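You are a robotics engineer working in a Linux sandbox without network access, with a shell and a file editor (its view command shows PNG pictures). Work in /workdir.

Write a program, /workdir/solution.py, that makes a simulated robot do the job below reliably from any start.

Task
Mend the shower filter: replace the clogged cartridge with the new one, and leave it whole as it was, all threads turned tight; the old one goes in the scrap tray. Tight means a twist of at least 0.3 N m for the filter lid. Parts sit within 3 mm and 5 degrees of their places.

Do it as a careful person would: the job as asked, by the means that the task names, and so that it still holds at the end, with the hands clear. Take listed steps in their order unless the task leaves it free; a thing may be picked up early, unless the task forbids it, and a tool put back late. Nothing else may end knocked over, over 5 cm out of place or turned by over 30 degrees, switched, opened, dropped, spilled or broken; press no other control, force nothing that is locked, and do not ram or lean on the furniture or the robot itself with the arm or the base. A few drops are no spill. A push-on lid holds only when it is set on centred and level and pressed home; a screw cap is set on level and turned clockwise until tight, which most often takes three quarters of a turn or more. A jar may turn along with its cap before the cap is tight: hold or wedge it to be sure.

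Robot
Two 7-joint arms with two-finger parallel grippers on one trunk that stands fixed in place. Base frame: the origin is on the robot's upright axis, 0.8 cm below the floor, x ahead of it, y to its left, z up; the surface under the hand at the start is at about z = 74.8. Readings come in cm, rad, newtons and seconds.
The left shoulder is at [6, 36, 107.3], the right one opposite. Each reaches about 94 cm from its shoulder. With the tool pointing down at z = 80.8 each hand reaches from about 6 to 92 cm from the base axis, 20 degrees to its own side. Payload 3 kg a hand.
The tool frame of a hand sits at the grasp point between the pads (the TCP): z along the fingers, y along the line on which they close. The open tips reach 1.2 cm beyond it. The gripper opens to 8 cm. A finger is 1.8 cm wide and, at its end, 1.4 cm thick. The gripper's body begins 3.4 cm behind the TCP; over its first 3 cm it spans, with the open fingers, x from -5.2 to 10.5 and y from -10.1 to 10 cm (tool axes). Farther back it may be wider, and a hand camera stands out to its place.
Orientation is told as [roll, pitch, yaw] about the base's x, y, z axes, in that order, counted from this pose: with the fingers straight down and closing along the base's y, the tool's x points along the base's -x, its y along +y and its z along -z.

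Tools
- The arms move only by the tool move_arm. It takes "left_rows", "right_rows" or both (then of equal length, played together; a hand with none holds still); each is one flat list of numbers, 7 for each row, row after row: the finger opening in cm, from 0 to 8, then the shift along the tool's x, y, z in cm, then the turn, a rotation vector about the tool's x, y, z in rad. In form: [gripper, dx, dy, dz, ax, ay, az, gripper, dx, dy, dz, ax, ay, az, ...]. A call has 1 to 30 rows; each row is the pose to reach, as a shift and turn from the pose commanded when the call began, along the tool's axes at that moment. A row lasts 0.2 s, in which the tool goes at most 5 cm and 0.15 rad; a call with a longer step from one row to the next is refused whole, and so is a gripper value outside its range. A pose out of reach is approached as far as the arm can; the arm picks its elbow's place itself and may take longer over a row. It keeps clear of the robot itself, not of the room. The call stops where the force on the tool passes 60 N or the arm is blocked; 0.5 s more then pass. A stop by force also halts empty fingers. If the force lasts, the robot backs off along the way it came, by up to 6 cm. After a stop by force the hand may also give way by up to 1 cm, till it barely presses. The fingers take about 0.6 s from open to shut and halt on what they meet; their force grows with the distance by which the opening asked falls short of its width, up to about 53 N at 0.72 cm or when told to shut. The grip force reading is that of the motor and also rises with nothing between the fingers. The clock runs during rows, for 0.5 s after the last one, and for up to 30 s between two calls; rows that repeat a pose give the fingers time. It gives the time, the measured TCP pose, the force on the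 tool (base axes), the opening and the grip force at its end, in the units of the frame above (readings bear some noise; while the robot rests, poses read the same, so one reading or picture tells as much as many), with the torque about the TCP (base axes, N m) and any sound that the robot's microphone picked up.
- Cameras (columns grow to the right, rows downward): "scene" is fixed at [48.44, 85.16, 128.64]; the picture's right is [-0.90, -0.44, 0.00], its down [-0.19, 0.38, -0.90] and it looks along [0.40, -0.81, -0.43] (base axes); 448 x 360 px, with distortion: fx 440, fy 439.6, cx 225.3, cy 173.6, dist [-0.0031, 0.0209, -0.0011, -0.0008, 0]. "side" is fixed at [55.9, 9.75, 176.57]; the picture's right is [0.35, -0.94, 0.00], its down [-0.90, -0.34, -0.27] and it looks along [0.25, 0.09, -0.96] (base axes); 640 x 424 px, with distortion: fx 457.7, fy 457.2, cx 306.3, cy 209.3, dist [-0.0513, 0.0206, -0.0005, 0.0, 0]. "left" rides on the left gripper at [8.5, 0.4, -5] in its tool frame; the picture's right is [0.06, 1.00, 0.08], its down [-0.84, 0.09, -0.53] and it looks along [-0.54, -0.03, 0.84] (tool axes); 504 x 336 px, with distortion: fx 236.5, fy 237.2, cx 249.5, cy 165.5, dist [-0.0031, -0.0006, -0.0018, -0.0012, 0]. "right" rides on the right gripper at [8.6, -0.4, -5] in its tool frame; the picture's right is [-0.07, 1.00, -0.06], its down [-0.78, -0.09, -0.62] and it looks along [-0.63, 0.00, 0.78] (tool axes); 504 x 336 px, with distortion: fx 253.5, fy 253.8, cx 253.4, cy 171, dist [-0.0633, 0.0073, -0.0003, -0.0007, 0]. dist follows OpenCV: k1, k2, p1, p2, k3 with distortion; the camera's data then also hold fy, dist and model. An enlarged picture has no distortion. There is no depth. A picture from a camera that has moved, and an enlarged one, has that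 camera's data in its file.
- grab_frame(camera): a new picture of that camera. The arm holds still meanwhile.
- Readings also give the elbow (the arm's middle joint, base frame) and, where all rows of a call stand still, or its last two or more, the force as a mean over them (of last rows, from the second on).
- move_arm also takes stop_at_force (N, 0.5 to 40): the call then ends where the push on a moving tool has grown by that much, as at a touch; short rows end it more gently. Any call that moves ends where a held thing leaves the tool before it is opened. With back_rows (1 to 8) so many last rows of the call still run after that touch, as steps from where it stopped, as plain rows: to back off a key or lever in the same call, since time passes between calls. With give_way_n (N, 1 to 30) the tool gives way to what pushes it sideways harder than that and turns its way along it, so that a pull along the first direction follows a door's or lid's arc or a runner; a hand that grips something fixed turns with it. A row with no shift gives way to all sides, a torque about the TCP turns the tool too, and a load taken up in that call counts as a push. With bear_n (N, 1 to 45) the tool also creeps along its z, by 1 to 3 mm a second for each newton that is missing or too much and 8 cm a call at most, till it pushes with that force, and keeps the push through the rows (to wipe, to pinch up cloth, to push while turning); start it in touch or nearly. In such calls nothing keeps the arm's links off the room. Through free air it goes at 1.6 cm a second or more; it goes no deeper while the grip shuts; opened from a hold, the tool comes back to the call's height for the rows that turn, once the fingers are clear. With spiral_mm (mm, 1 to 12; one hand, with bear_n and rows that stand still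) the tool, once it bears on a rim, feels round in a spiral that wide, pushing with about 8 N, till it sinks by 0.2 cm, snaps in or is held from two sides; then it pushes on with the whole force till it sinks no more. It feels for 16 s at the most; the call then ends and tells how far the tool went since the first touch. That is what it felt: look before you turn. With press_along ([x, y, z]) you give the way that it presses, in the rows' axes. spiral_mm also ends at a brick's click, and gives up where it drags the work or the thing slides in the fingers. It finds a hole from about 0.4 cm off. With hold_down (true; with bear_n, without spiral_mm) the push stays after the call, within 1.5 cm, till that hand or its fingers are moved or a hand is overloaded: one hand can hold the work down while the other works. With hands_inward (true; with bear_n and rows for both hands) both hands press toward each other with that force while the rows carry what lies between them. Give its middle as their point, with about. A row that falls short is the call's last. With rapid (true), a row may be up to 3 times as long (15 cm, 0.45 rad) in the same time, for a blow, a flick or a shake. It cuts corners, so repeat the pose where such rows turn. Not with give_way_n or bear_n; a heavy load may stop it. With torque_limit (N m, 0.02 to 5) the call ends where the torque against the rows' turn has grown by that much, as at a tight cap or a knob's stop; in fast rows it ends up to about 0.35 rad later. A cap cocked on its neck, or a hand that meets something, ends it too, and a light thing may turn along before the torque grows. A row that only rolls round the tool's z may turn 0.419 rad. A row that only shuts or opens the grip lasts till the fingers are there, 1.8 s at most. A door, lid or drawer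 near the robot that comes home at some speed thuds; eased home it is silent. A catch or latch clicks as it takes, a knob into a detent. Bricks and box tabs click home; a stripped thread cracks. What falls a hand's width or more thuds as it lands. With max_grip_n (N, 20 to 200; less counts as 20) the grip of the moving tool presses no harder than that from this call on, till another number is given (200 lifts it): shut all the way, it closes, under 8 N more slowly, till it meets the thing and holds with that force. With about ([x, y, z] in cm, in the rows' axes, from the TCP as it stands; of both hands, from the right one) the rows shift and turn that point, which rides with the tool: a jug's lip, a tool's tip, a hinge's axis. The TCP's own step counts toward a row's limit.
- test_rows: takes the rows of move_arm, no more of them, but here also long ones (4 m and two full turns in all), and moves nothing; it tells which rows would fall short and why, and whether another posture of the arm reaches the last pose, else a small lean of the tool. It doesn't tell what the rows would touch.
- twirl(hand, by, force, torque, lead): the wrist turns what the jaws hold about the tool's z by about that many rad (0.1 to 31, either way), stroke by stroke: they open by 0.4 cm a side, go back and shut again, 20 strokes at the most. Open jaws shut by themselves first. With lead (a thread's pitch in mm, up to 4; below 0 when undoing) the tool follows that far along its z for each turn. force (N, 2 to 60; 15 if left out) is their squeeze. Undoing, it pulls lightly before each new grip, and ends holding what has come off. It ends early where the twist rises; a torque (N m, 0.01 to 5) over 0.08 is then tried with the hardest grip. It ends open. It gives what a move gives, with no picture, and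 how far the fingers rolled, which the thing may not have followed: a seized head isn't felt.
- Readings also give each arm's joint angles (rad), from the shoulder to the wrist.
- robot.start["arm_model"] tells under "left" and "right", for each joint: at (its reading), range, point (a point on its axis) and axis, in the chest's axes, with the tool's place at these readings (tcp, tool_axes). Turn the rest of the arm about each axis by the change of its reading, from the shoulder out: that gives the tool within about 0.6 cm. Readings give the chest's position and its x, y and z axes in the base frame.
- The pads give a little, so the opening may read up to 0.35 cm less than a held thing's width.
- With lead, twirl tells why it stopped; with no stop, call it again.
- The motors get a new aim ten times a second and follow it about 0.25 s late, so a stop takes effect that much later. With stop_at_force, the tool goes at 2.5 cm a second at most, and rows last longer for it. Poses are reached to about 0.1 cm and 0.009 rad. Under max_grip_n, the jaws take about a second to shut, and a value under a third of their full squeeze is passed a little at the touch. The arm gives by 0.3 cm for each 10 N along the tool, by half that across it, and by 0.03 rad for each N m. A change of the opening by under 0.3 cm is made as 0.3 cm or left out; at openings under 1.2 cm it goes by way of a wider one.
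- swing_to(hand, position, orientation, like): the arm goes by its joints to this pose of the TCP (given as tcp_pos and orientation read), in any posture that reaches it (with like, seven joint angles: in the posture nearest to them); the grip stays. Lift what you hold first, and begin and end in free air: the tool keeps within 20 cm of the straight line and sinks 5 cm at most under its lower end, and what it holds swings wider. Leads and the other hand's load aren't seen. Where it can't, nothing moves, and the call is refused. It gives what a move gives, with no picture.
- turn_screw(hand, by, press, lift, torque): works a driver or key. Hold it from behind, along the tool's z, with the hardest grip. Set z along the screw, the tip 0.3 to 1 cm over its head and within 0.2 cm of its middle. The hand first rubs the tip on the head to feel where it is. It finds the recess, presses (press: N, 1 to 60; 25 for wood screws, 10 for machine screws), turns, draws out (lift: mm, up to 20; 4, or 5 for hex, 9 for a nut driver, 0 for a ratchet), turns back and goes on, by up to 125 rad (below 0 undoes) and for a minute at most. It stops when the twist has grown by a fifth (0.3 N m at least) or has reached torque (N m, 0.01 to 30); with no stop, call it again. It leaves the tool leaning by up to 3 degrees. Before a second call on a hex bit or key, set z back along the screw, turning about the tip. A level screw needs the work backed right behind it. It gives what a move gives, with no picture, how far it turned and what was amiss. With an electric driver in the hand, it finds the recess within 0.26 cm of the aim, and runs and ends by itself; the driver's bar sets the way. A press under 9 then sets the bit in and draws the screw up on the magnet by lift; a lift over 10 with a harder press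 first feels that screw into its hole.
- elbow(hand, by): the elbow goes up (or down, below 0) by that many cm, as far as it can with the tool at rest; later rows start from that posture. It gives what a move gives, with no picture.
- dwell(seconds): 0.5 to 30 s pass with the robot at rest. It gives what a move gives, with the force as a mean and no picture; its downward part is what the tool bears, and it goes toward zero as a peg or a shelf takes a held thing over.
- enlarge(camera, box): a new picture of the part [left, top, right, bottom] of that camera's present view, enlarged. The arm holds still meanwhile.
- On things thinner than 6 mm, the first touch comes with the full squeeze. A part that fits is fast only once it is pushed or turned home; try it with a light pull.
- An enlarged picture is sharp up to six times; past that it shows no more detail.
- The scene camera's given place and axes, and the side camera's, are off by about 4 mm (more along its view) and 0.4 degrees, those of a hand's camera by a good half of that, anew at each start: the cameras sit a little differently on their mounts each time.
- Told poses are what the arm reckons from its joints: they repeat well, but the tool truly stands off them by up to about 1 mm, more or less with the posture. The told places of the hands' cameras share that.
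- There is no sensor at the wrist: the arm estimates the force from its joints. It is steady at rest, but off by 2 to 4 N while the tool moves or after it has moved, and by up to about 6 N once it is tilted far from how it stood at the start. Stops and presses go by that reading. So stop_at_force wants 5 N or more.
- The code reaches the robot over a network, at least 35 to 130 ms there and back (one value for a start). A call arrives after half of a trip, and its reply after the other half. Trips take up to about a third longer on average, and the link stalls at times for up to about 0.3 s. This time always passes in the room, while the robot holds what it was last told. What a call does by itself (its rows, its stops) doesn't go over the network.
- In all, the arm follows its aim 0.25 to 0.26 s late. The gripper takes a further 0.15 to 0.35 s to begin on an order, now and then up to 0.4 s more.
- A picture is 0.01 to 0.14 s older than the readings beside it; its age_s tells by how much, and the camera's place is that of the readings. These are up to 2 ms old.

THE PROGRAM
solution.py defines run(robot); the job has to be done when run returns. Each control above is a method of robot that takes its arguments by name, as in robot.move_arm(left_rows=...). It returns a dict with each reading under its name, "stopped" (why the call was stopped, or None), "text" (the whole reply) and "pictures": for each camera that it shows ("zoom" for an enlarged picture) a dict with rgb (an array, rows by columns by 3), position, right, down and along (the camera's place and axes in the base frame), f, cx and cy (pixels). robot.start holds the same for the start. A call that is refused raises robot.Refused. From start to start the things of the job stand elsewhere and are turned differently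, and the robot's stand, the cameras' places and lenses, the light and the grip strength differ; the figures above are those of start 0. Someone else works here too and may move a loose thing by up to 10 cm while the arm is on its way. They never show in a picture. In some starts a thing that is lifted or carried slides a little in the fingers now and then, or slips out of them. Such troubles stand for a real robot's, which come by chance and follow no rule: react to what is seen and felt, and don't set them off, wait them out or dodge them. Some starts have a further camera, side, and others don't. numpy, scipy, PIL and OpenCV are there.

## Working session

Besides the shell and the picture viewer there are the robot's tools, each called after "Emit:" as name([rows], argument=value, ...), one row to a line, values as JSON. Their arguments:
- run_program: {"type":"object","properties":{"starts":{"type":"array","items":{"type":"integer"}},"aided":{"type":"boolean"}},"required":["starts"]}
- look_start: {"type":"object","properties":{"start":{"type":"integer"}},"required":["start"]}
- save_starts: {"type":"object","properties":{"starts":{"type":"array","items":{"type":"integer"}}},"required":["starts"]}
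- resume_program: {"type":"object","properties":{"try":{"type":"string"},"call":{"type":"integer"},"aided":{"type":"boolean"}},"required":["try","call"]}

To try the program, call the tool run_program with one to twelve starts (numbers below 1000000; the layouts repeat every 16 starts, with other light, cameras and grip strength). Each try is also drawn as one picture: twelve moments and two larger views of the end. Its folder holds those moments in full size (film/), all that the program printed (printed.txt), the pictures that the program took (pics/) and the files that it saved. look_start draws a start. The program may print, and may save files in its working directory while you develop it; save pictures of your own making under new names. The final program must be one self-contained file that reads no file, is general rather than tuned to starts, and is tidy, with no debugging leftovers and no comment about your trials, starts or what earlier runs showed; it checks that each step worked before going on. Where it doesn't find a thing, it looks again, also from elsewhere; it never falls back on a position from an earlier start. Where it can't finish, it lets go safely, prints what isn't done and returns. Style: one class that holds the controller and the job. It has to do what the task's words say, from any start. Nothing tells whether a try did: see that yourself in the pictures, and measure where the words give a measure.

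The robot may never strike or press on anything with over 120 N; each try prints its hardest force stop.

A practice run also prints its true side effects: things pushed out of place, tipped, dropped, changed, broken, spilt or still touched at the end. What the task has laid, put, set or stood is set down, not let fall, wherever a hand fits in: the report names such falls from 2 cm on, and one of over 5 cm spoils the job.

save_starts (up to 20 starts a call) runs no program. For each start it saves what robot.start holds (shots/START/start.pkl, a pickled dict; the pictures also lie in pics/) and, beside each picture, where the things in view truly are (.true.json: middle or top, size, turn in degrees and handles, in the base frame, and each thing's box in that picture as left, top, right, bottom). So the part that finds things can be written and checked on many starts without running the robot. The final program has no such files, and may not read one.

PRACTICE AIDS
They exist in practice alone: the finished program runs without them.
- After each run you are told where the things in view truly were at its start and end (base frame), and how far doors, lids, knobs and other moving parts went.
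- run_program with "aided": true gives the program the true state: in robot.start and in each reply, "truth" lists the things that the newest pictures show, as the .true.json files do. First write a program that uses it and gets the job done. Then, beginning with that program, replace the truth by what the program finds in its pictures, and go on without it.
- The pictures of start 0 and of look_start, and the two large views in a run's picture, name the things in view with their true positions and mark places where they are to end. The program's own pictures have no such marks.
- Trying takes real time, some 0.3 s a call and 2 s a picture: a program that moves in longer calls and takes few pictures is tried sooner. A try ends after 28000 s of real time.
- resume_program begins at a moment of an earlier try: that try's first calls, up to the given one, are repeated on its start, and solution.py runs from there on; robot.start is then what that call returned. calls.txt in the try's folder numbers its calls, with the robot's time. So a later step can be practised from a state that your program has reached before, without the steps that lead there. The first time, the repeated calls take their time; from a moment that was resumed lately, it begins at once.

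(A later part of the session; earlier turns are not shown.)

```bash
cd /workdir && cat src/g_job.py src/c_finding.py
```

```text
    # ---------------------------------------------------------------- the job

    def get_ready(self):
        """Feels the table's height, stands the filter before the robot and checks the cameras on it."""
        if self.bench is None:
            self.bench = self.things['filter'][0] - 14.5
            spot = self.work_spot()
            self.travel('left', np.r_[spot, TABLE + TIP + 4, 0, 0, 0])
            if not self.feel('left', np.r_[spot, TABLE + TIP - 4, 0, 0, 0]):
                self.bench = None
                raise RuntimeError('the table is not to be felt')
            self.table = self.pose('left')[2] - TIP
            for pose in filter(self.upright, self.things.values()):
                pose[2:6] = self.table + BOARD, *UP
        if self.size_doubt:
            self.home = self.things['filter'][:2]
        self.settle()
        self.calibrate()

    def open_filter(self):
        if self.body == 'filter':
            self.remove_lid('clogged')
        elif not self.upright(self.things['lid']) or np.linalg.norm(self.things['lid'][:2] - self.lid_place()) > 5:
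            self.fetch('lid', self.lid_place())
            self.set_aside(self.lid_place())

    def lid_place(self):
        return np.array([self.bench - 1.5, -20])

    def pull_old(self):
        if self.body == 'clogged':
            seated = self.grip_cartridge()
            self.take_off('housing')
            if not self.work_cartridge(seated + (RIM - SEAT['old']) * self.size + CLEARANCE):
                raise RuntimeError('the old cartridge does not come out')
            self.draw_away()

    def discard_old(self):
        self.pull_old()  # it may have slipped back in
        if not self.load and not self.old_is_in_tray():
            self.fetch('old', self.tray)
        if self.load:
            self.set_down(self.tray, self.table + TRAY_FLOOR)
            view = self.overlook(self.tray)
            tray = self.red_box(view)
            self.things['old'], score = self.fit_resting([view], 'old', self.things['old'], 0.4)
            if tray is None or np.linalg.norm(tray - self.tray) > 2 or score < LIKELY or not self.old_is_in_tray():
                raise RuntimeError('the old cartridge is not to be seen in the tray')

    def old_is_in_tray(self):
        pose = self.things['old']
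        middle = self.along(pose, KINDS['old'].height / 2)
        low = pose[2] < self.table + TRAY_RIM - 1.5 if self.upright(pose) else middle[2] < self.table + TRAY_RIM + 0.3
        return low and np.linalg.norm(middle[:2] - self.tray) < 2.5

    def work_new_in(self):
        seated = self.grip_cartridge()
        self.work_cartridge(seated - 0.3)
        self.things['loaded'][7] = max(self.pose('right')[2] - seated, 0) / self.size
        self.withdraw()

    def insert_new(self):
        if self.body == 'housing' or not self.upright(self.things['loaded']):
            self.settle()
        if self.body == 'housing':
            self.put_on('new')
            self.release('loaded', self.things['loaded'])
        binds = self.things['loaded'][7] > 1.2 and self.is_workable(self.things['loaded'])
        if binds or not self.press_home():
            self.work_new_in()
            if not self.press_home():
                raise RuntimeError('the new cartridge is not in its seat')

    def close_filter(self):
        if self.body == 'loaded':
            self.settle()
            self.start_thread(self.put_on('lid'))
            self.release('filter', self.things['filter'])
        if not self.tighten_lid():
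            self.remove_lid('loaded')
            raise RuntimeError('the lid did not go down on its seat')

    def put_back(self):
        if not self.upright(self.things['filter']) or np.linalg.norm(self.things['filter'][:2] - self.home) > 1:
            self.fetch('filter', self.home)
            self.set_down(self.home, self.table + BOARD)

    def attempt(self, step):
        """Does a step; after a setback it lets go, sees how things stand and goes on from there."""
        for tried in range(ATTEMPTS):
            try:
                if tried or not self.things:
                    self.let_go()
                    self.take_stock()
                step()
                return True
            except (RuntimeError, self.robot.Refused) as setback:
                print(f'Setback: {setback}.')
        return False

    def mend(self):
        steps = [(0, self.get_ready, 'getting the filter'), (0, self.open_filter, 'taking the lid off'),
                 (1, self.pull_old, 'pulling the old cartridge out'),
                 (1, self.discard_old, 'putting the old cartridge in the tray'),
                 (2, self.insert_new, 'seating the new cartridge'),
                 (3, self.close_filter, 'screwing the lid tight'), (4, self.put_back, 'putting the filter back')]
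        undone, stuck = [], False
        for stage, step, words in steps:
            self.stage = stage
            if stuck or not self.attempt(step):
                undone.append(words)
                self.things, stuck = {}, stuck or step != self.discard_old  # the scrap holds nothing up
        try:
            self.let_go()
        except (RuntimeError, self.robot.Refused):
            undone.append('taking the hands clear')
        print(f'Not done: {", ".join(undone)}.' if undone else 'The filter is mended.')


def run(robot):
    FilterMender(robot).mend()
    # ---------------------------------------------------------------- finding things

    def guesses(self, kind, spots, levels):
        """Batches of poses in which a thing may stand, or lie at these levels, with its middle over these spots."""
        shape, headings = KINDS[kind], np.arange(24) * np.pi / 12

        def batch(places, level, axis, height):
            foot = (self.table + level) * UP + (height * UP - axis * shape.height / 2) * self.size
            return np.pad(places, ((0, 0), (0, 6))) + np.r_[foot, axis, self.size, 0]

        for level in (0, BOARD):
            yield batch(spots, level, UP, shape.height / 2)
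        for heading, level in product(headings[:12] if kind in ('old', 'new') else headings, levels):
            yield from (batch(spots, level, *posture) for posture in self.postures(kind, heading)[1:])
        by_tray = [] if self.tray is None else spots[np.linalg.norm(spots - self.tray, axis=1) < TRAY_RADIUS + 2]
        for heading, (slope, level) in product(headings, PROPPED if len(by_tray) else []):
            axis = Rotation.from_euler('ZY', [heading, -slope]).apply([1, 0, 0])
            yield batch(by_tray, level, axis, shape.radius)
        if kind in SEAT and self.body != 'filter' and np.hypot(*(spots - self.things[self.body][:2]).T).min() < 2:
            perch = self.along(self.things[self.body], KINDS[self.body].height - 1)
            poses = np.r_[perch, UP, self.size, 0] + self.random.normal(size=(3000, 8)) * [1, 1, 1, 0.25, 0.25, 0, 0, 0]
            poses[:, 3:6] /= np.linalg.norm(poses[:, 3:6], axis=1, keepdims=True)
            yield poses

    def framed(self, views, kind, poses):
        """For each pose, whether any of these pictures shows the thing's middle."""
        middle = KINDS[kind].height / 2 * np.eye(6)[[1]]
        return np.any([self.project(view, middle, np.atleast_2d(poses))[-1][:, 0] for view in views], axis=0)

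    def candidates(self, views, kind, spots):
        """The likeliest poses of a thing, apart from where other things are, as (score, kind, pose)."""
        levels = [0, BOARD] if len(views) > 1 else [BOARD / 3]  # one view does not tell them apart
        batches = list(self.guesses(kind, np.array(list(spots), float), levels))
        batches += [batches[0] + lift * np.eye(8)[7] for lift in LIFTS.get(kind, ())]
        poses = np.vstack(batches)
        scores = np.concatenate([self.score(views, kind, batch, False) for batch in batches])
        scores *= np.where(poses[:, 5] < 1, 0.8, 1) * self.framed(views, kind, poses)
        middles = poses[:, :3] + poses[:, 3:6] * KINDS[kind].height / 2 * self.size
        low = middles[:, 2] < self.table + RIM
        for other, pose in self.things.items():
            for height in np.linspace(2, KINDS[other].height - 2, 4):
                scores[low & (np.hypot(*(middles - self.along(pose, height)).T[:2]) < 3.5)] = -1
        for _ in range(6):
            best = np.argmax(scores)
            pose, score = self.fit_resting(views, kind, poses[best], 0.6)
            odds = (1 if self.upright(pose) else 0.9) * (1 if low[best] and kind != 'housing' else 0.8)
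            yield score * odds * self.framed(views, kind, pose)[0], kind, pose
            alike = poses[:, 3:6] @ poses[best, 3:6] > 0.7
            scores[alike & (np.linalg.norm(middles - middles[best], axis=1) < 2.5)] = -1

    def inspect(self, place, kinds):
        """The kind and pose that agree best with views of a place from two sides, after their score."""
        views = [self.overlook(place, side) for side in (-1, 1)]
        spots = place + np.array(list(product(np.arange(-4, 4.1, 0.5), repeat=2)))
        score, kind, pose = max((found for kind in kinds for found in self.candidates(views, kind, spots)), key=FIRST)
        if kind in CARRIES and self.fit_resting(views, CARRIES[kind], pose, 0.6)[1] > score:
            score = 0  # the part on its own
        return score, kind, pose

    def find(self, kinds, surveys):
        """Finds one thing that is of one of these kinds and notes its pose; gives the kind."""
        seen, visited, best = [], [], (0, None, None)
        for view, kind in product(surveys, kinds):
            seen += self.candidates([view], kind, product(range(*SEARCH_X), view.place[1] + np.arange(-32, 33)))
        for score, kind, pose in sorted(seen, key=FIRST, reverse=True):
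            if score < FAINT or best[0] > CLEAR or len(visited) == 4:
                break
            place = self.along(pose, KINDS[kind].height / 2)[:2]
            if all(np.linalg.norm(place - other) > 3 for other in visited):
                visited.append(place)
                best = max(best, self.inspect(place, kinds), key=FIRST)
        score, kind, pose = best
        if score < ENOUGH.get(kind, SURE):
            return None
        self.things[kind] = pose
        return kind

    def find_tray(self, views):
        """Finds the red tray, and makes sure of it from close by."""
        for view in views:
            rough = self.red_box(view)
            close = None if rough is None else self.red_box(self.overlook(rough))
            if close is not None:
                self.tray = close
                return 'tray'
        return None

    def red_box(self, view):
        """The middle of a red patch of the tray's size that lies wholly in the picture."""
        cell = 0.25
        x, y = np.meshgrid(np.arange(*SEARCH_X, cell), np.arange(*SEARCH_Y, cell))
        level = np.full_like(x, self.table + (BOARD + TRAY_RIM) / 2)
        ray = ((np.dstack([x, y, level]) - view.place) @ view.matrix.T).astype(np.float32)
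        plan = cv2.remap(view.rgb, ray[..., :2] / np.maximum(ray[..., 2:], 0.5), None, cv2.INTER_LINEAR)
        redness = (plan[..., 0] - plan[..., 1]) / (plan[..., 0] + plan[..., 1] + 10)
        seen = cv2.erode(plan.any(2).astype(np.uint8), np.ones((5, 5))) > 0
        for gap, excess in product((1, 25), (0.15, 0.2, 0.11, 0.26)):  # something may lie across it
            red = (redness > np.median(redness[seen]) + excess).astype(np.uint8)
            red = cv2.morphologyEx(red, cv2.MORPH_OPEN, np.ones((5, 5)))
            red = cv2.morphologyEx(red, cv2.MORPH_CLOSE, np.ones((gap, gap)))
            for patch in cv2.findContours(red, cv2.RETR_EXTERNAL, cv2.CHAIN_APPROX_NONE)[0]:
                middle, sides, _ = cv2.minAreaRect(patch)
                short, long = np.sort(sides) * cell
                whole = seen[patch[:, 0, 1], patch[:, 0, 0]].all()
                if whole and 7 < short < 15 and 11 < long < 19 and cv2.contourArea(patch) > 0.6 * np.prod(sides):
                    return np.array(middle) * cell + (SEARCH_X[0], SEARCH_Y[0])
        return None

    def take_stock(self):
        """Finds the housing, the loose parts and the tray, looking from elsewhere if need be."""
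        surveys = []

        def seek(name, finder):
            for index, vantage in enumerate(VANTAGES):
                if index == len(surveys):
                    if index:
                        self.let_go()
                    for hand in SIDE:
                        self.rest(hand, vantage)
                    surveys.append([self.look(hand) for hand in SIDE])
                found = finder(surveys[index])
                if found:
                    return found
            raise RuntimeError(f'the {name} is not to be seen')

        self.things = {}
        states = STATES[self.stage:self.stage + 2] if self.mounts else ['filter']
        self.body = seek('housing', lambda views: self.find(states, views))
        if self.body != 'filter':
            seek('lid', lambda views: self.find(['lid'], views))
        if self.stage <= 2 and self.body != 'loaded':
            seek('new cartridge', lambda views: self.find(['new'], views))
        if self.stage == 1 and self.body == 'housing':
            seek('old cartridge', lambda views: self.find(['old'], views))
        if self.stage <= 1:
            seek('tray', self.find_tray)

    def confirm(self, hand, kind, doubt=ABOUT):
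        """Looks whether a thing is still about where it was, and notes its pose."""
        views, checks = [self.look(hand)], [(kind, LIKELY if doubt == CLOSE else SURE)]
        if kind == 'filter' and self.things[kind][7] > THREAD / 2:  # a loose lid may sit cocked
            checks.append(('flank', CLEAR))
        for shape, least in checks:
            pose, score = self.fit_resting(views, shape, self.things[kind], doubt, slant_cost=0.22)
            if score >= least:
                self.things[kind] = pose
                return pose
        raise RuntimeError(f'the {NAMES[kind]} is not where it was')

    def calibrate(self):
        """Works out how each camera truly sits, and the filter's size, from three views by each hand."""
        self.mounts, pose = {}, self.things['filter']
        views, freedoms = [], []
        of_filter = np.diag([0.4, 0.4, 0.05, 0, 0, 0, 0.008, 0.2])[[0, 1, 2, 6, 7]]
        for (index, hand), (turn, lean) in product(enumerate(SIDE), [(-1.2, 0), (1.2, 0), (0.8, 0.7)]):
            yaw = self.mid_yaw(hand, pose) + SIDE[hand] * turn
            place = self.along(pose, 12) - 6 * np.r_[np.cos(yaw), np.sin(yaw), 0] if lean else self.along(pose, 16.3)
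            self.travel(hand, np.r_[place, yaw, 0, lean])
            views.append(self.look(hand))
            axes, ways = self.axes(self.pose(hand)).T, np.zeros((2, 2, 3, 8))
            ways[index, 0, :, :3] = -axes
            ways[index, 1, :, :6] = np.c_[np.cross(pose[:3] - views[-1].place, axes), np.cross(UP, axes)]
            of_arm = SIDE[hand] * ARM_DOUBT * np.eye(8)[:2]
            freedoms.append(np.r_[(ways * MOUNT_DOUBT[..., None]).reshape(-1, 8), of_arm, of_filter])
        shares, _ = max((self.search(views, 'filter', pose, freedoms, effort=3) for _ in range(2)), key=SECOND)
        for view, ways in zip(views, freedoms):
            if self.fit([view], 'filter', pose + shares @ ways, 0.1 * np.eye(3))[1] < SURE:
                raise RuntimeError('the views of the filter do not agree')
        self.mounts = dict(zip(SIDE, shares[:12].reshape(2, 2, 3) * MOUNT_DOUBT))
        self.things['filter'] = pose + shares[-5:] @ of_filter
        self.size = self.things['filter'][6]
```

```bash
cd /workdir && cat src/d_motion.py; cat devtail.py; cat replay.py; cat why.sh; cat hook_529.py
```

```text
    # ---------------------------------------------------------------- moving the arms

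    @staticmethod
    def axes(tool):
        """The tool's x, y and z as columns."""
        return Rotation.from_euler('ZXY', tool[3:] * [1, 1, -1]).as_matrix() * [-1, 1, -1]

    @staticmethod
    def from_shoulder(hand, place):
        return place - (SHOULDER * [1, SIDE[hand], 1])[:len(place)]

    @staticmethod
    def nearer_hand(place):
        return 'left' if place[1] > 0 else 'right'

    def bearing(self, hand, place):
        ahead, aside = self.from_shoulder(hand, place[:2])
        return np.arctan2(aside, ahead)

    def mid_yaw(self, hand, place):
        """The yaw in the middle of the wrist's range."""
        return self.bearing(hand, place) - 0.8 * SIDE[hand]

    def unwrap(self, hand, place, yaw):
        middle = self.mid_yaw(hand, place)
        return middle + (yaw - middle + np.pi) % (2 * np.pi) - np.pi

    def yaws(self, hand, place, wish):
        """Yaws within the wrist's range, the nearest to the wish first."""
        middle = self.mid_yaw(hand, place)
        options = np.clip(wish + 0.3 * np.arange(-16, 17), middle - ROLL, middle + ROLL)
        return sorted(set(options), key=lambda yaw: abs(yaw - wish))

    def reaches(self, hand, tool):
        wrist = tool[:3] - WRIST * self.axes(tool)[:, 2]
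        return np.linalg.norm(self.from_shoulder(hand, wrist)) < REACH

    def pose(self, hand):
        place = np.array(self.reading[hand + '_tcp_pos'], float)
        yaw, bank, pitch = Rotation.from_euler('xyz', self.reading[hand + '_orientation']).as_euler('ZXY')
        return np.r_[place, self.unwrap(hand, place, yaw), bank, -pitch]

    @staticmethod
    def raised(tool, by):
        return tool + by * np.eye(6)[2]

    def backed(self, tool, by):
        return tool - np.r_[by * self.axes(tool)[:, 2], 0, 0, 0]

    def send(self, hand, rows, **options):
        """Plays rows of shifts and turns with the jaws as they are; tells why the arm stopped."""
        rows = [float(value) for row in rows for value in (self.jaws[hand], *row)]
        self.reading = self.robot.move_arm(**{hand + '_rows': rows}, **options)
        load, stopped = self.load, self.reading['stopped'] or ''
        if load:
            told = 'left the tool' in stopped and f'{load.hand} hand' in stopped
            if told or self.reading[load.hand + '_opening'] < load.width - 1.5:
                self.load = None
                raise RuntimeError(f'the {NAMES[load.kind]} has slipped out')
        return stopped

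    def follow(self, hand, stops, pace=4.0, turn=0.1, **options):
        """Goes through these tool poses, at most pace and turn a row; tells why it stopped short."""
        stops = list(stops)
        for _ in range(12):
            here = last = self.pose(hand)
            inverse, rows = self.axes(here).T, []
            while stops and len(rows) < 24:
                gap = stops[0] - last
                count = np.ceil(max(np.linalg.norm(gap[:3]) / pace, np.abs(gap[3:]).sum() / turn))
                last = stops.pop(0) if count <= 1 else last + gap / count
                rotation = Rotation.from_matrix(inverse @ self.axes(last))
                rows.append(np.r_[inverse @ (last - here)[:3], rotation.as_rotvec()])
            stopped = self.send(hand, rows, **options)
            if stopped or not stops:
                return stopped
        return 'the arm does not follow'

    def move(self, hand, *stops, pace=4.0):
        """Goes through tool poses in free air. An arm that was pressing on something needs a second go."""
        for way in (stops, stops[-1:]):
            stopped = self.follow(hand, way, pace)
            if stopped:
                break
            if np.linalg.norm((self.pose(hand) - stops[-1])[:3]) < 1.0:
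                return
        raise RuntimeError(f'the {hand} hand fell short: {stopped or "out of reach"}')

    def nudge(self, hand, rise=0.0, yaw=0.0):
        """A small step from the pose last asked for, so that any push on the work stays."""
        return self.follow(hand, [self.pose(hand) + [0, 0, rise, yaw, 0, 0]], 0.4, 0.02)

    def turn_to(self, hand, tool, turn=0.1, rise=0.0, **options):
        """Takes on that pose's angles on the spot, where a hand that is held fast builds up no push."""
        goal = np.r_[self.pose(hand)[:3] + rise * UP, tool[3:]]
        return self.follow(hand, [goal], turn=turn, **options)

    def push(self, hand):
        """How hard the hand presses down, give or take the arm's bias."""
        return self.reading[hand + '_force'][2]

    def ease(self, hand):
        """Gives way to a firm push or pull, so that the arm does not spring when it comes free."""
        for _ in range(3):
            force = np.array(self.reading[hand + '_force'])
            if np.linalg.norm(force) > DRAG:
                self.follow(hand, [self.pose(hand) + np.pad(ARM_GIVE * force, (0, 3))], 0.4)

    def feel(self, hand, goal, pace=0.3, force=TOUCH):
        """Goes gently toward a pose; tells whether it met something. One stop alone may be noise."""
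        last = None
        for _ in range(8):
            if not self.follow(hand, [goal], pace, stop_at_force=force):
                return False
            here = self.pose(hand)[:3]
            if last is not None and np.linalg.norm(here - last) < 0.2:
                break
            last, pace = here, 0.2
        return True

    def travel(self, hand, goal):
        """Takes an empty hand to a pose over the top of everything, the other one making room."""
        other = 'left' if hand == 'right' else 'right'
        if self.jaws[other] == OPEN:
            self.rest(other)
        self.hop(hand, goal)

    def within_reach(self, hand, tool):
        """The same pose, drawn toward the shoulder if the arm would be stretched there."""
        back = np.r_[self.from_shoulder(hand, tool[:2]) / 200, 0, 0, 0, 0]
        return next(tool - k * back for k in range(200) if self.reaches(hand, tool - k * back))

    def hop(self, hand, goal):
        """Goes up, across and down; gently where something may have been put in the way."""
        def at_least(tool, height):
            return self.raised(tool, max(self.table + height - tool[2], 0))

        here = self.pose(hand)
        if np.linalg.norm((goal - here) * [1, 1, 1, 10, 10, 10]) < 0.6:
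            return
        safe = at_least(goal, TALLEST - (HAND_OUTLINE @ self.axes(goal)[2]).min())
        path = np.linspace(at_least(here, TRAVEL_HEIGHT), at_least(safe, TRAVEL_HEIGHT), 6)
        self.move(hand, *(self.within_reach(hand, tool) for tool in (*path, safe)))
        if np.linalg.norm((goal - self.pose(hand))[:3]) > 0.3 and self.feel(hand, goal, 0.5):
            raise RuntimeError(f'the {hand} hand met something on its way down')

    def rest(self, hand, vantage=REST):
        x, y, yaw = vantage
        self.hop(hand, np.array([x, y * SIDE[hand], self.table + SURVEY_HEIGHT, yaw * SIDE[hand], 0, 0]))

    def unwind(self, hand):
        """Takes an arm that is caught at the limit of a joint to its rest, in the posture of the start."""
        tool = self.pose(hand)
        self.follow(hand, [self.raised(tool, max(self.table + SURVEY_HEIGHT - tool[2], 0))], 1.5)
        if self.pose(hand)[2] < self.table + TRAVEL_HEIGHT - 2:
            raise RuntimeError(f'the {hand} hand is stuck')
        place = [REST[0], REST[1] * SIDE[hand], float(self.table + SURVEY_HEIGHT)]
        self.reading = self.robot.swing_to(hand=hand, position=place, orientation=[0, 0, 0],
                                           like=list(self.robot.start[hand + '_joint angles']))

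    def overlook(self, place, side=0):
        """A close view of a place from the nearer hand, from behind it or from one side of that."""
        hand = self.nearer_hand(place)
        yaw = self.bearing(hand, place) + 0.9 * side
        spot = place[:2] - 3 * np.array([np.cos(yaw), np.sin(yaw)])
        with suppress(RuntimeError):  # a view from as near as the arm gets will do
            self.travel(hand, self.within_reach(hand, np.r_[spot, self.table + TRAVEL_HEIGHT, yaw, 0, 0]))
        return self.look(hand)

    def set_jaws(self, hand, opening):
        self.jaws[hand] = opening
        self.send(hand, np.zeros((3, 6)))
        return self.reading[hand + '_opening']

    def grip(self, hand, width):
        """Shuts the jaws on something that is about so wide at size 1."""
        opening = self.set_jaws(hand, 0)
        if abs(opening - width * self.size) > 0.85:
            raise RuntimeError(f'the {hand} hand has no proper grip')
        return opening



# ======== development wrapper
import time as _time, traceback as _tb, builtins as _b, pickle as _pk, sys as _sys
_log=open('log.txt','w'); _depth=[0]; _truth={}; _n=[0]; _M=[0]; _data=[]
def L(*a): _log.write(' '*_depth[0]+' '.join(map(str,a))+'\n'); _log.flush()
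def print(*a): L('PRINT',*a); _b.print(f'[{_n[0]}]',*a)
def F(x):
    if isinstance(x,np.ndarray): return '['+' '.join('%.2f'%v for v in x.ravel()[:9])+']'
    if isinstance(x,(float,np.floating)): return '%.2f'%x
    if isinstance(x,(tuple,list)): return '('+','.join(F(v) for v in x[:4])+')'
    if isinstance(x,SimpleNamespace): return '<>'
    return str(x)[:60] if not callable(x) else x.__name__
_NAME={'lid':'filter lid','new':'new cartridge','old':'clogged cartridge'}
def TR(kind):
    t=_truth.get(_NAME.get(kind,'filter housing'))
    s='' if not t else f"truth@{t['n']} {t['centre'][:2]} foot {t['foot_top_z'][0]} tilt {t['tilt']} yaw {t['yaw']}"
    if kind in CARRIES:
        t=_truth.get(_NAME[CARRIES[kind]])
        if t: s+=f" | part@{t['n']} foot {t['foot_top_z'][0]} yaw {t['yaw']}"
    return s
class _Spy:
    def __init__(s,r): s.r=r; s.start=r.start; s.Refused=r.Refused; s.note(r.start)
    def note(s,r):
        for t in r.get('truth') or []:
            if 'centre' in t: _truth[t['name']]=dict(t,n=_n[0])
    def grab_frame(s,camera):
        r=s.r.grab_frame(camera=camera); _n[0]+=1; s.note(r); L(f'#{_n[0]} pic',camera)
        p=dict(r['pictures'][camera]); p['rgb']=cv2.imencode('.png',np.asarray(p['rgb']))[1]; m=_M[0]
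        _data.append(dict(n=_n[0],hand=camera,pic=p,truth=dict(_truth),tool=m.pose(camera),jaws=m.reading[camera+'_opening'],table=m.table,size=m.size,mount=m.mounts.get(camera),fits=[])); return r
    def swing_to(s,**k):
        r=s.r.swing_to(**k); _n[0]+=1; L(f'#{_n[0]} swing',k,r['text'][:600]); return r
    def move_arm(s,**k):
        r=s.r.move_arm(**k); _n[0]+=1; s.note(r); h='left' if 'left_rows' in k else 'right'
        extra=[l for l in r['text'].split('\n') if not l.startswith(('left_','right_','chest','t:')) and 'joints allow' not in l and 'stopped in' not in l]
        L(f"#{_n[0]} t{r['t']} {h[0]} n{len(k[h+'_rows'])//7}",r[h+'_tcp_pos'],r[h+'_orientation'],'F',r[h+'_force'],'tw %.2f'%((r['right_moment'][2]-r['left_moment'][2])/2),'o',r[h+'_opening'],(r['stopped'] or '')[:90],*[e[:120] for e in extra])
        return r
def _wrap(name,kindarg=None):
    f=getattr(FilterMender,name)
    def g(self,*a,**k):
        quiet=_sys._getframe(1).f_code.co_name=='candidates' or (name=='fit' and _sys._getframe(1).f_code.co_name=='fit_resting')
        if quiet: return f(self,*a,**k)
        if kindarg is None: L('>',name,*map(F,a))
        _depth[0]+=1
        try: r=f(self,*a,**k)
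        finally: _depth[0]-=1
        if kindarg is not None: L('=',name,a[kindarg],F(r),TR(a[kindarg])); _data[-1]['fits'].append((a[1],np.array(a[2]),r[0].copy(),_sys._getframe(1).f_code.co_name))
        elif name in('calibrate','get_ready'): L('=',name,{h:F(m*[[1],[100]]) for h,m in self.mounts.items()},'table',F(self.table),'size %.3f'%self.size,F(self.things.get('filter')),TR('filter'),_truth['new cartridge']['size'] if _truth else '')
        elif name=='take_stock': L('= stock',self.body,{k:F(p) for k,p in self.things.items()},F(self.tray),{k:(t['centre'],t['tilt']) for k,t in _truth.items()})
        elif r is not None and name in('press_home','work_cartridge','tighten_lid','red_box','find'): L('=',name,F(r))
        return r
    g.__name__=name; setattr(FilterMender,name,g)
for _m in 'get_ready open_filter discard_old insert_new close_filter put_back take_stock calibrate find red_box take set_down release let_go hold_housing leave_housing work_cartridge withdraw draw_away tighten_lid remove_lid put_on press_home pull_old lift'.split(): _wrap(_m)
_wrap('fit_resting',1); _wrap('fit',1)
_cand=FilterMender.candidates
def _c(self,views,kind,spots):
    r=sorted(_cand(self,views,kind,spots),key=lambda c:-c[0]); L('cand',len(views),kind,*['%.2f %s %d|'%(s,self.along(p,KINDS[k].height/2).round(1),np.degrees(np.arccos(p[5]))) for s,k,p in r[:3]]); return r
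FilterMender.candidates=_c
def _hook(m): pass
def run(robot):
    t=_time.time(); m=FilterMender(_Spy(robot)); _M[0]=m; _hook(m)
    try: m.mend()
    except Exception: L(_tb.format_exc()); raise
    finally: _pk.dump(_data[:200],open('data.pkl','wb')); L('real',round(_time.time()-t),'cpu',round(_time.process_time()))
from off import *
import sys
np.set_printoptions(precision=2,suppress=True,linewidth=200,floatmode='fixed')
rng=np.random.default_rng(1); rows={}
for run in sys.argv[1:] or ['020_start0','021_start1','021_start3','021_start4','021_start8']:
    D=dataset(run); m,M=calibrated(run,D); m.size+=0.03/6.06; m.calibrate()
    print(run,'size',m.size,*[(m.mounts[h]-M[run,h][:3]) for h in S.SIDE])
    for i,d in enumerate(D):
        if d['mount'] is None: continue
        done=set()
        for k,pr,p,c in d['fits']:
            tt=d['truth'].get(NAME.get(k,'filter housing'))
            if (run[-1],i) in (('0',25),('8',31),('8',32)) or (k=='old' and i==22) or k in done or c=='find' or tt['tilt']>0 or tt['n']!=d['n'] or np.linalg.norm(p[:3]-pr[:3])>2: continue
            done.add(k); at(m,d); sz=m.size; m.size=M[run,'left'][6]; t=tpose(m,d,k); m.size=sz; pr=t+np.r_[rng.normal(size=3)*.12,0,0,0,0,rng.normal()*.1*(k in S.CARRIES)]
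            if c=='watch_load':
                m.bear(d['hand'],k,t+(pr-t)/2)
                try: v=m.watch_load()
                except RuntimeError as e: print(run,i,e)
                q=m.load_pose(); sc=m.score([m.look(d['hand'])],k,q,True)[0]; m.load=None
            else: q,sc=m.fit_resting([m.look(d['hand'])],k,pr,.4)
            near=np.linalg.norm(m.along(t,S.KINDS[k].grip)-d['tool'][:3])<2.5
            rows.setdefault((k,c[:8],'near' if near else 'side' if d['tool'][5]<-1 else 'far'),[]).append((run[-6:],i,np.r_[(q-t)[:3],np.hypot(*q[3:5]),(q-t)[7],sc]))
for key in sorted(rows):
    E=np.array([r[2] for r in rows[key]]); j=np.abs(E[:,:5]*[1,1,1,5,1]).max(1).argmax()
    print('%-28s'%' '.join(key),'n%2d'%len(E),'max',np.abs(E[:,:5]).max(0),'score %.2f-%.2f'%(E[:,5].min(),E[:,5].max()),rows[key][j][:2])
#!/bin/bash
# why.sh RUN : the last fit before each setback
for d in /workdir/runs/$1*; do awk -v r=${d##*_start} '{if(match($0,/^ *#[0-9]+/)){s=substr($0,RSTART,RLENGTH); gsub(/[ #]/,"",s); n=s} if($0~/= fit/){l=$0; sub(/^ *= fit(_resting)? /,"",l)} if($0~/PRINT Setback/ && $0!~/slipped/){sub(/.*Setback: the/,""); print r, n, $0, l}}' $d/log.txt; done | sed -E 's/ -?0.0[01] -?0.0[01] 1.00 / UP /; s/truth@[0-9]+/T/; s/ yaw.*//' | cut -c1-170
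def _hook(m):
    m.table=74.12; m.size=0.975; m.size_doubt=0; m.home=np.array([80.27,11.22]); m.bench=80.27-14.5; m.tray=np.array([82.25,-8.04]); m.body='clogged'
    m.mounts={'right':np.zeros((2,3)),'left':np.zeros((2,3))}; m.bare=[np.array([65.8,0])]
    a=m.attempt
    m.attempt=lambda step: a(step) if step==m.open_filter else True
```

```bash
cd /workdir && md5sum solution.py && cat src/f_twohands.py
```

```text
d2e80741c7ab7cb17329d1e2a35ef447  solution.py
    # ---------------------------------------------------------------- work on the housing

    def holding_pose(self, spot, back=0.5):
        """The left hand lies flat: under the lid if there is one, else clear of a rising cartridge."""
        height, lean = (4.95, -1.43) if self.body == 'filter' else (5.55, -1.55)
        return np.array([spot[0], spot[1] + back, self.table + height, QUARTER, 0, lean])

    def twisting_pose(self, pose, swing):
        """The right hand leans away from the left one's camera."""
        return self.backed(np.r_[self.along(pose, 9.7 + pose[7]), QUARTER + swing, 0, 0.92], 0.25)

    def is_workable(self, pose):
        """Whether both hands get at the housing at that pose, once the next part is on it."""
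        part = CARRIES.get(STATES[self.stage + 1])
        above = np.r_[pose[:2], self.table + TRAVEL_HEIGHT, 0, 0, 0]
        tools = [self.holding_pose(pose, back) for back in (0.5, 4, 8)]
        tools += [self.twisting_pose(np.r_[pose[:7], 0], swing) for swing in (-SWING, 0, SWING)]
        return (self.upright(pose) and pose[2] < self.table + 0.8 and pose[0] < self.bench + 3
                and all(self.reaches(hand, above) for hand in SIDE)
                and all(self.crowding(tool, self.body, part) < 0.2 for tool in tools))

    def settle(self):
        """Sees that the housing stands where it can be worked on."""
        if not self.is_workable(self.things[self.body]):
            self.fetch(self.body, np.array([self.bench, 0]))
            self.set_down(self.work_spot(), self.table)

    def work_spot(self):
        for spot in self.spots((self.bench, 0)):
            if self.is_free(spot) and self.is_workable(np.r_[spot, self.table, UP, self.size, 0]):
                return spot
        raise RuntimeError('there is no room to work on the housing')

    def hold_housing(self):
        self.settle()
        self.travel('left', self.holding_pose(self.things[self.body], 8))
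        pose = self.confirm('left', self.body)
        self.move('left', self.holding_pose(pose, 5.5))
        if self.feel('left', self.holding_pose(pose), 0.5):
            raise RuntimeError('the left hand met something before the housing')
        self.grip('left', BODY_WIDTH)
        pose[0] = self.pose('left')[0]

    def leave_housing(self):
        self.open_jaws('left', self.body)
        self.move('left', self.raised(self.holding_pose(self.things[self.body], 8), 1), pace=1.5)
        self.confirm('left', self.body)
        self.rest('left')

    def held_twisting(self, way):
        """Holds the housing and grips the lid anew for each stroke; way 1 undoes it, -1 does it up.

        Gives the pose at which each stroke is to end, and the twist that is read before it.
        """
        self.hold_housing()
        pose, width = self.things['filter'], self.reading['left_opening']
        start = self.twisting_pose(pose, -way * SWING)
        self.travel('right', self.backed(start, 7))
        if self.feel('right', start, 0.5):
            raise RuntimeError('the right hand met something before the lid')
        for _ in range(STROKES):
            bias = self.twist()
            self.grip('right', 2 * KINDS['lid'].radius)
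            if np.linalg.norm(self.reading['right_force']) > STRAIN or self.reading['left_opening'] < width - 0.3:
                raise RuntimeError('the filter sits awry between the hands')
            yield self.twisting_pose(pose, way * SWING), bias
            pose[7] = np.clip(pose[7] + way * 2 * SWING * LEAD, 0, THREAD)
            self.open_jaws('right')
            self.turn_to('right', start)
            self.move('right', self.twisting_pose(pose, -way * SWING), pace=0.4)

    def withdraw(self):
        """Takes both hands off the housing and the part that it carries."""
        self.open_jaws('right')
        self.move('right', self.backed(self.pose('right'), 8), pace=1.5)
        self.leave_housing()

    def twist(self):
        """The twist between the two hands; above zero it tightens the lid."""
        return (self.reading['right_moment'][2] - self.reading['left_moment'][2]) / 2

    def start_thread(self, hand):
        """Gives the lid a first short turn under a light push, as far as the wrist allows."""
        tool = self.pose(hand)
        room = np.clip(tool[3] - self.mid_yaw(hand, tool) + ROLL, 0, 1.1)
        press, turn = np.diag([0, 0, -0.5, -room, 0, 0])[2:4]
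        self.follow(hand, tool + [press, press + turn, turn], 0.4, 0.06)

    def tighten_lid(self):
        """Turns till the twist is well over what is asked, or the pads slip under a good one.

        Tells whether that came about with the lid down on its seat. A cocked lid is not forced.
        """
        snug, tight = 0, False
        for end, bias in self.held_twisting(-1):
            limit, turn, rise = (TIGHT, 0.03, 0) if self.things['filter'][7] < THREAD / 2 else (SNUG, 0.05, -0.3)
            self.turn_to('right', end, turn, rise, torque_limit=SNUG)
            twists = [self.twist() - bias]
            while min(twists[-2:]) < limit and self.pose('right')[3] > end[3] + 0.03 and len(twists) < 40:
                self.nudge('right', yaw=-0.02)
                twists.append(self.twist() - bias)
            snug = snug + 1 if twists[-1] > SNUG else 0
            tight = min(twists[-2:]) >= limit or snug == 2
            if tight:
                print(f'The lid has taken a twist of {twists[-1]:.2f} N m.')
                break
        self.withdraw()
        return tight and self.things['filter'][7] < THREAD / 3

    def comes_off(self):
        """Tries the gripped lid with a light pull. A freed lid stays up, or it would catch again."""
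        gap = (self.pose('right') - self.pose('left'))[2]
        self.nudge('right', rise=0.6)
        if (self.pose('right') - self.pose('left'))[2] > gap + 0.45:
            self.things['filter'][7] = THREAD + 0.5
            return True
        self.nudge('right', rise=-0.6)
        return False

    def remove_lid(self, rest):
        """Unscrews the lid and sets it aside."""
        for end, _ in self.held_twisting(1):
            self.turn_to('right', end, 0.06)
            if self.things['filter'][7] > THREAD / 2 and self.comes_off():
                self.take_off(rest)
                self.draw_away()
                return self.set_aside(self.lid_place())
        raise RuntimeError('the lid does not come off')

    def take_off(self, rest):
        """Notes that the lid or cartridge now goes with the right hand, and what rests without it."""
        part, pose = CARRIES[self.body], self.things.pop(self.body)
        self.bear('right', part, np.r_[self.along(pose, SEAT[part] + pose[7]), pose[3:7], 0])
        self.body, self.things[rest] = rest, np.r_[pose[:7], 0]

    def draw_away(self):
        """Lifts the freed part clear of the held housing, and lets go of that."""
        self.lift()
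        self.carry(self.pose('right') + [3, -7, 0, 0, 0, 0])
        self.leave_housing()

    def grip_cartridge(self):
        """Holds the housing and grips the cartridge in it; gives the TCP's height for a seated one."""
        self.hold_housing()
        pose = self.things[self.body]
        tool = np.r_[self.along(pose, RIM + pose[7]) + 1.7 * UP, QUARTER, 0, 0.6]
        self.travel('right', self.backed(tool, 5))
        self.feel('right', tool, 0.5)
        self.grip('right', 2 * KINDS['old'].radius)
        return tool[2] - pose[7] * self.size

    def work_cartridge(self, height):
        """Slides it till the TCP is that high, turning it to and fro where it binds; tells if it got there."""
        way, bias = np.sign(height - self.pose('right')[2]), self.push('right')
        for _ in range(STROKES):
            self.nudge('right', rise=0.6 * way)
            if way * (bias - self.push('right')) > DRAG:
                self.follow('right', self.pose('right') + np.outer([0.25, -0.25, 0], np.eye(6)[3]), turn=0.06)
            if way * (bias - self.push('right')) > PUSH:
                break
            if way * (self.pose('right')[2] - height) > 0:
                return True
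        return False

    def put_on(self, part):
        """Fetches the cartridge or the lid and lowers it as far as it will go; gives the hand."""
        hand = self.fetch(part, self.things[self.body][:2])
        housing = self.things[self.body]
        self.bring_over(housing[:2], self.along(housing, KINDS[self.body].height)[2])
        housing, score = self.scan(self.watch_load(), 'flank', housing)
        if score < LIKELY:
            raise RuntimeError('the housing is not where it was')
        self.things[self.body] = housing
        seated = self.raised(self.stance(housing[:2], self.along(housing, SEAT[part])[2] + 6), -6)
        for aside in ASIDES:
            tool, above = seated + np.pad(aside, (0, 4)), self.raised(self.pose(hand), 0.9)
            self.move(hand, above, np.r_[tool[:2], above[2], tool[3:]], pace=0.4)
            self.feel(hand, self.raised(tool, -0.5), 0.4)
            if part == 'new':
                self.feel(hand, self.raised(tool, -1), 0.3, PUSH)
            lift = max(self.pose(hand)[2] - tool[2], 0) / self.size
            if lift < min(ENTERED[part]):
                break
        if lift > max(ENTERED[part]):
            raise RuntimeError(f'the {NAMES[part]} does not go on the housing')
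        del self.things[self.body]
        self.body = STATES[self.stage + 1]
        self.things[self.body] = np.r_[self.load_pose()[:2], housing[2:7], lift]
        return hand

    def press_home(self):
        """Presses on the new cartridge with shut fingertips; tells whether it is then down in its seat."""
        pose = self.things['loaded']
        hand = self.nearer_hand(pose)
        yaw = self.bearing(hand, pose)
        self.travel(hand, np.r_[self.along(pose, 15 + pose[7]), yaw, 0, 0])
        seated = np.r_[self.along(self.confirm(hand, 'loaded'), KINDS['loaded'].height) + TIP * UP, yaw, 0, 0]
        above = self.raised(seated, self.pose(hand)[2] - seated[2])
        self.set_jaws(hand, 0)
        self.move(hand, above)
        bias = self.push(hand)
        self.feel(hand, self.raised(seated, -1))
        for _ in range(STROKES):
            proud = self.pose(hand)[2] - seated[2]
            if self.push(hand) - bias > PRESS or proud < -0.8 or self.follow(hand, [self.raised(seated, proud - 0.3)]):
                break
        self.move(hand, above, pace=1.5)
        self.set_jaws(hand, OPEN)
        return abs(proud) < 0.35
```

```bash
cd /workdir && ls runs/098_start571/pics | sed -n 1,400p | grep png | tr '\n' ' ' | cut -c1-3500; echo; ls runs/098_start571/film; cat mont.py; sed -n 195,300p runs/098_start571/calls.txt | awk '{printf "%s:%s:%s ", $1,$2,substr($4,1,1)}'
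```

```text
000_left.png 000_right.png 000_scene.png 000_side.png 006_right.png 007_left.png 011_left.png 014_left.png 017_left.png 020_left.png 024_right.png 036_left.png 039_left.png 043_left.png 046_left.png 052_left.png 053_left.png 060_right.png 064_right.png 068_right.png 073_left.png 077_left.png 081_left.png 088_left.png 1000_right.png 1002_right.png 1004_right.png 1006_right.png 1008_right.png 1010_right.png 1012_right.png 1014_right.png 1017_right.png 1021_right.png 1030_right.png 1031_left.png 1034_left.png 1036_left.png 1038_left.png 1040_left.png 1043_right.png 1045_right.png 1048_right.png 1050_right.png 1053_left.png 1055_left.png 1058_right.png 1060_right.png 1063_right.png 1065_right.png 1067_right.png 1069_right.png 1071_right.png 1073_right.png 1077_right.png 1078_left.png 1081_right.png 1083_right.png 1085_right.png 1087_right.png 1089_right.png 1091_right.png 1095_right.png 1096_left.png 1099_right.png 1101_right.png 1103_right.png 1105_right.png 1107_right.png 1109_right.png 1112_left.png 1114_left.png 1118_right.png 1122_right.png 1131_right.png 1132_left.png 1135_left.png 1137_left.png 1139_left.png 1141_left.png 1144_right.png 1146_right.png 1149_right.png 1151_right.png 1154_left.png 1156_left.png 1159_right.png 1161_right.png 1163_right.png 1165_right.png 1168_right.png 1170_right.png 1172_right.png 1174_right.png 1178_right.png 1179_left.png 1182_right.png 1184_right.png 1186_right.png 1188_right.png 1190_right.png 1192_right.png 1196_right.png 1197_left.png 1200_right.png 1202_right.png 1204_right.png 1206_right.png 1208_right.png 1210_right.png 1213_left.png 1215_left.png 1218_right.png 1222_right.png 1232_right.png 1233_left.png 1236_left.png 1238_left.png 1240_left.png 1242_left.png 1244_left.png 1246_left.png 1249_right.png 1251_right.png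 1254_left.png 1256_left.png 1259_left.png 1262_left.png 1265_left.png 1268_left.png 1276_left.png 1277_left.png 1282_right.png 1301_right.png 1305_right.png 1313_right.png 1314_left.png 1317_right.png 1319_right.png 1322_right.png 1324_right.png 1327_right.png 1330_right.png 1333_right.png 1336_right.png 1342_right.png 1343_right.png 1350_left.png 1505_left.png 1507_left.png 1513_left.png 1516_left.png 1519_left.png 1521_left.png 1526_left.png 1527_left.png 214_right.png 218_left.png 220_left.png 224_right.png 230_right.png 231_right.png 240_left.png 266_right.png 269_left.png 271_left.png 281_right.png 282_left.png 286_left.png 288_left.png 291_right.png 293_right.png 297_right.png 299_right.png 302_left.png 304_left.png 308_right.png 310_right.png 312_right.png 314_right.png 316_right.png 319_right.png 321_right.png 323_right.png 327_right.png 328_left.png 331_right.png 334_right.png 336_right.png 338_right.png 342_right.png 343_left.png 346_right.png 349_right.png 351_right.png 353_right.png 356_left.png 358_left.png 360_left.png 363_left.png 

00_0s.png
01_87s.png
02_191s.png
03_302s.png
04_587s.png
05_905s.png
06_1262s.png
07_1736s.png
08_2381s.png
09_2782s.png
10_3250s.png
11_3714s.png
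import sys
from PIL import Image, ImageDraw
def mont(files,out,cols=3,scale=1.0):
    ims=[Image.open(f).convert('RGB') for f in files]
    w=int(max(i.size[0] for i in ims)*scale); h=int(max(i.size[1] for i in ims)*scale)
    rows=(len(ims)+cols-1)//cols
    M=Image.new('RGB',(w*cols,h*rows))
    d=ImageDraw.Draw(M)
    for i,(im,f) in enumerate(zip(ims,files)):
        im=im.resize((int(im.size[0]*scale),int(im.size[1]*scale)),Image.LANCZOS)
        M.paste(im,((i%cols)*w,(i//cols)*h))
        d.text(((i%cols)*w+3,(i//cols)*h+3),'/'.join(f.split('/')[-3:]),fill=(0,255,0))
    M.save(out)
if __name__=='__main__':
    mont(sys.argv[4:],sys.argv[1],int(sys.argv[2]),float(sys.argv[3]))
195:428.5:m 196:431.1:m 197:436.4:m 198:439.6:m 199:444.9:m 200:446.7:m 201:446.8:g 202:447.8:m 203:450.4:m 204:452.4:m 205:457.8:m 206:459.0:m 207:461.3:m 208:463.9:m 209:465.6:m 210:466.6:m 211:467.6:m 212:468.5:m 213:469.5:m 214:470.5:m 215:471.4:m 216:472.4:m 217:473.3:m 218:474.3:m 219:475.3:m 220:476.2:m 221:477.2:m 222:478.1:m 223:479.1:m 224:480.1:m 225:481.0:m 226:481.1:g 227:483.6:m 228:485.2:m 229:485.2:g 230:487.1:m 231:487.2:g 232:492.7:m 233:496.6:m 234:498.4:m 235:500.7:m 236:506.1:m 237:507.7:m 238:509.6:m 239:511.6:m 240:511.6:g 241:511.8:g 242:519.6:m 243:523.6:m 244:523.7:g 245:528.7:m 246:528.8:g 247:535.5:m 248:538.6:m 249:538.7:g 250:543.7:m 251:543.7:g 252:556.7:m 253:557.8:m 254:557.9:g 255:562.9:m 256:562.9:g 257:571.6:m 258:574.6:m 259:574.6:g 260:579.7:m 261:579.7:g 262:586.7:m 263:589.9:m 264:589.9:g 265:594.9:m 266:595.0:g 267:601.4:m 268:601.5:g 269:606.5:m 270:606.6:g 271:613.4:m 272:613.4:g 273:618.4:m 274:618.5:g 275:625.0:m 276:625.1:g 277:630.1:m 278:630.2:g 279:636.1:m 280:638.1:m 281:640.0:m 282:640.1:g 283:640.2:g 284:644.6:m 285:647.6:m 286:647.7:g 287:652.7:m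 288:652.8:g 289:659.5:m 290:659.5:g 291:664.5:m 292:664.6:g 293:670.4:m 294:672.3:m 295:674.4:m 296:674.5:g 297:674.6:g 298:679.0:m 299:682.0:m 300:682.1:g 
```

```bash
cd /workdir && P=runs/098_start571/pics; ls $P | grep png | awk -F_ '$1>=360 && $1<=470' | sort -n | tr '\n' ' '; python3 mont.py v/m571.png 3 0.85 $P/271_left.png $P/281_right.png $P/308_right.png $P/310_right.png $P/319_right.png $P/321_right.png $P/1118_right.png $P/1122_right.png $P/1222_right.png
```

```text
360_left.png 363_left.png 366_right.png 370_right.png 380_right.png 381_left.png 384_left.png 386_left.png 389_right.png 391_right.png 395_right.png 397_right.png 400_left.png 402_left.png 405_right.png 407_right.png 410_right.png 412_right.png 414_right.png 416_right.png 418_right.png 420_right.png 424_right.png 425_left.png 428_right.png 431_right.png 433_right.png 435_right.png 437_right.png 439_right.png 443_right.png 444_left.png 447_right.png 449_right.png 452_right.png 454_right.png 456_right.png 458_right.png 461_left.png 463_left.png 466_right.png 
```

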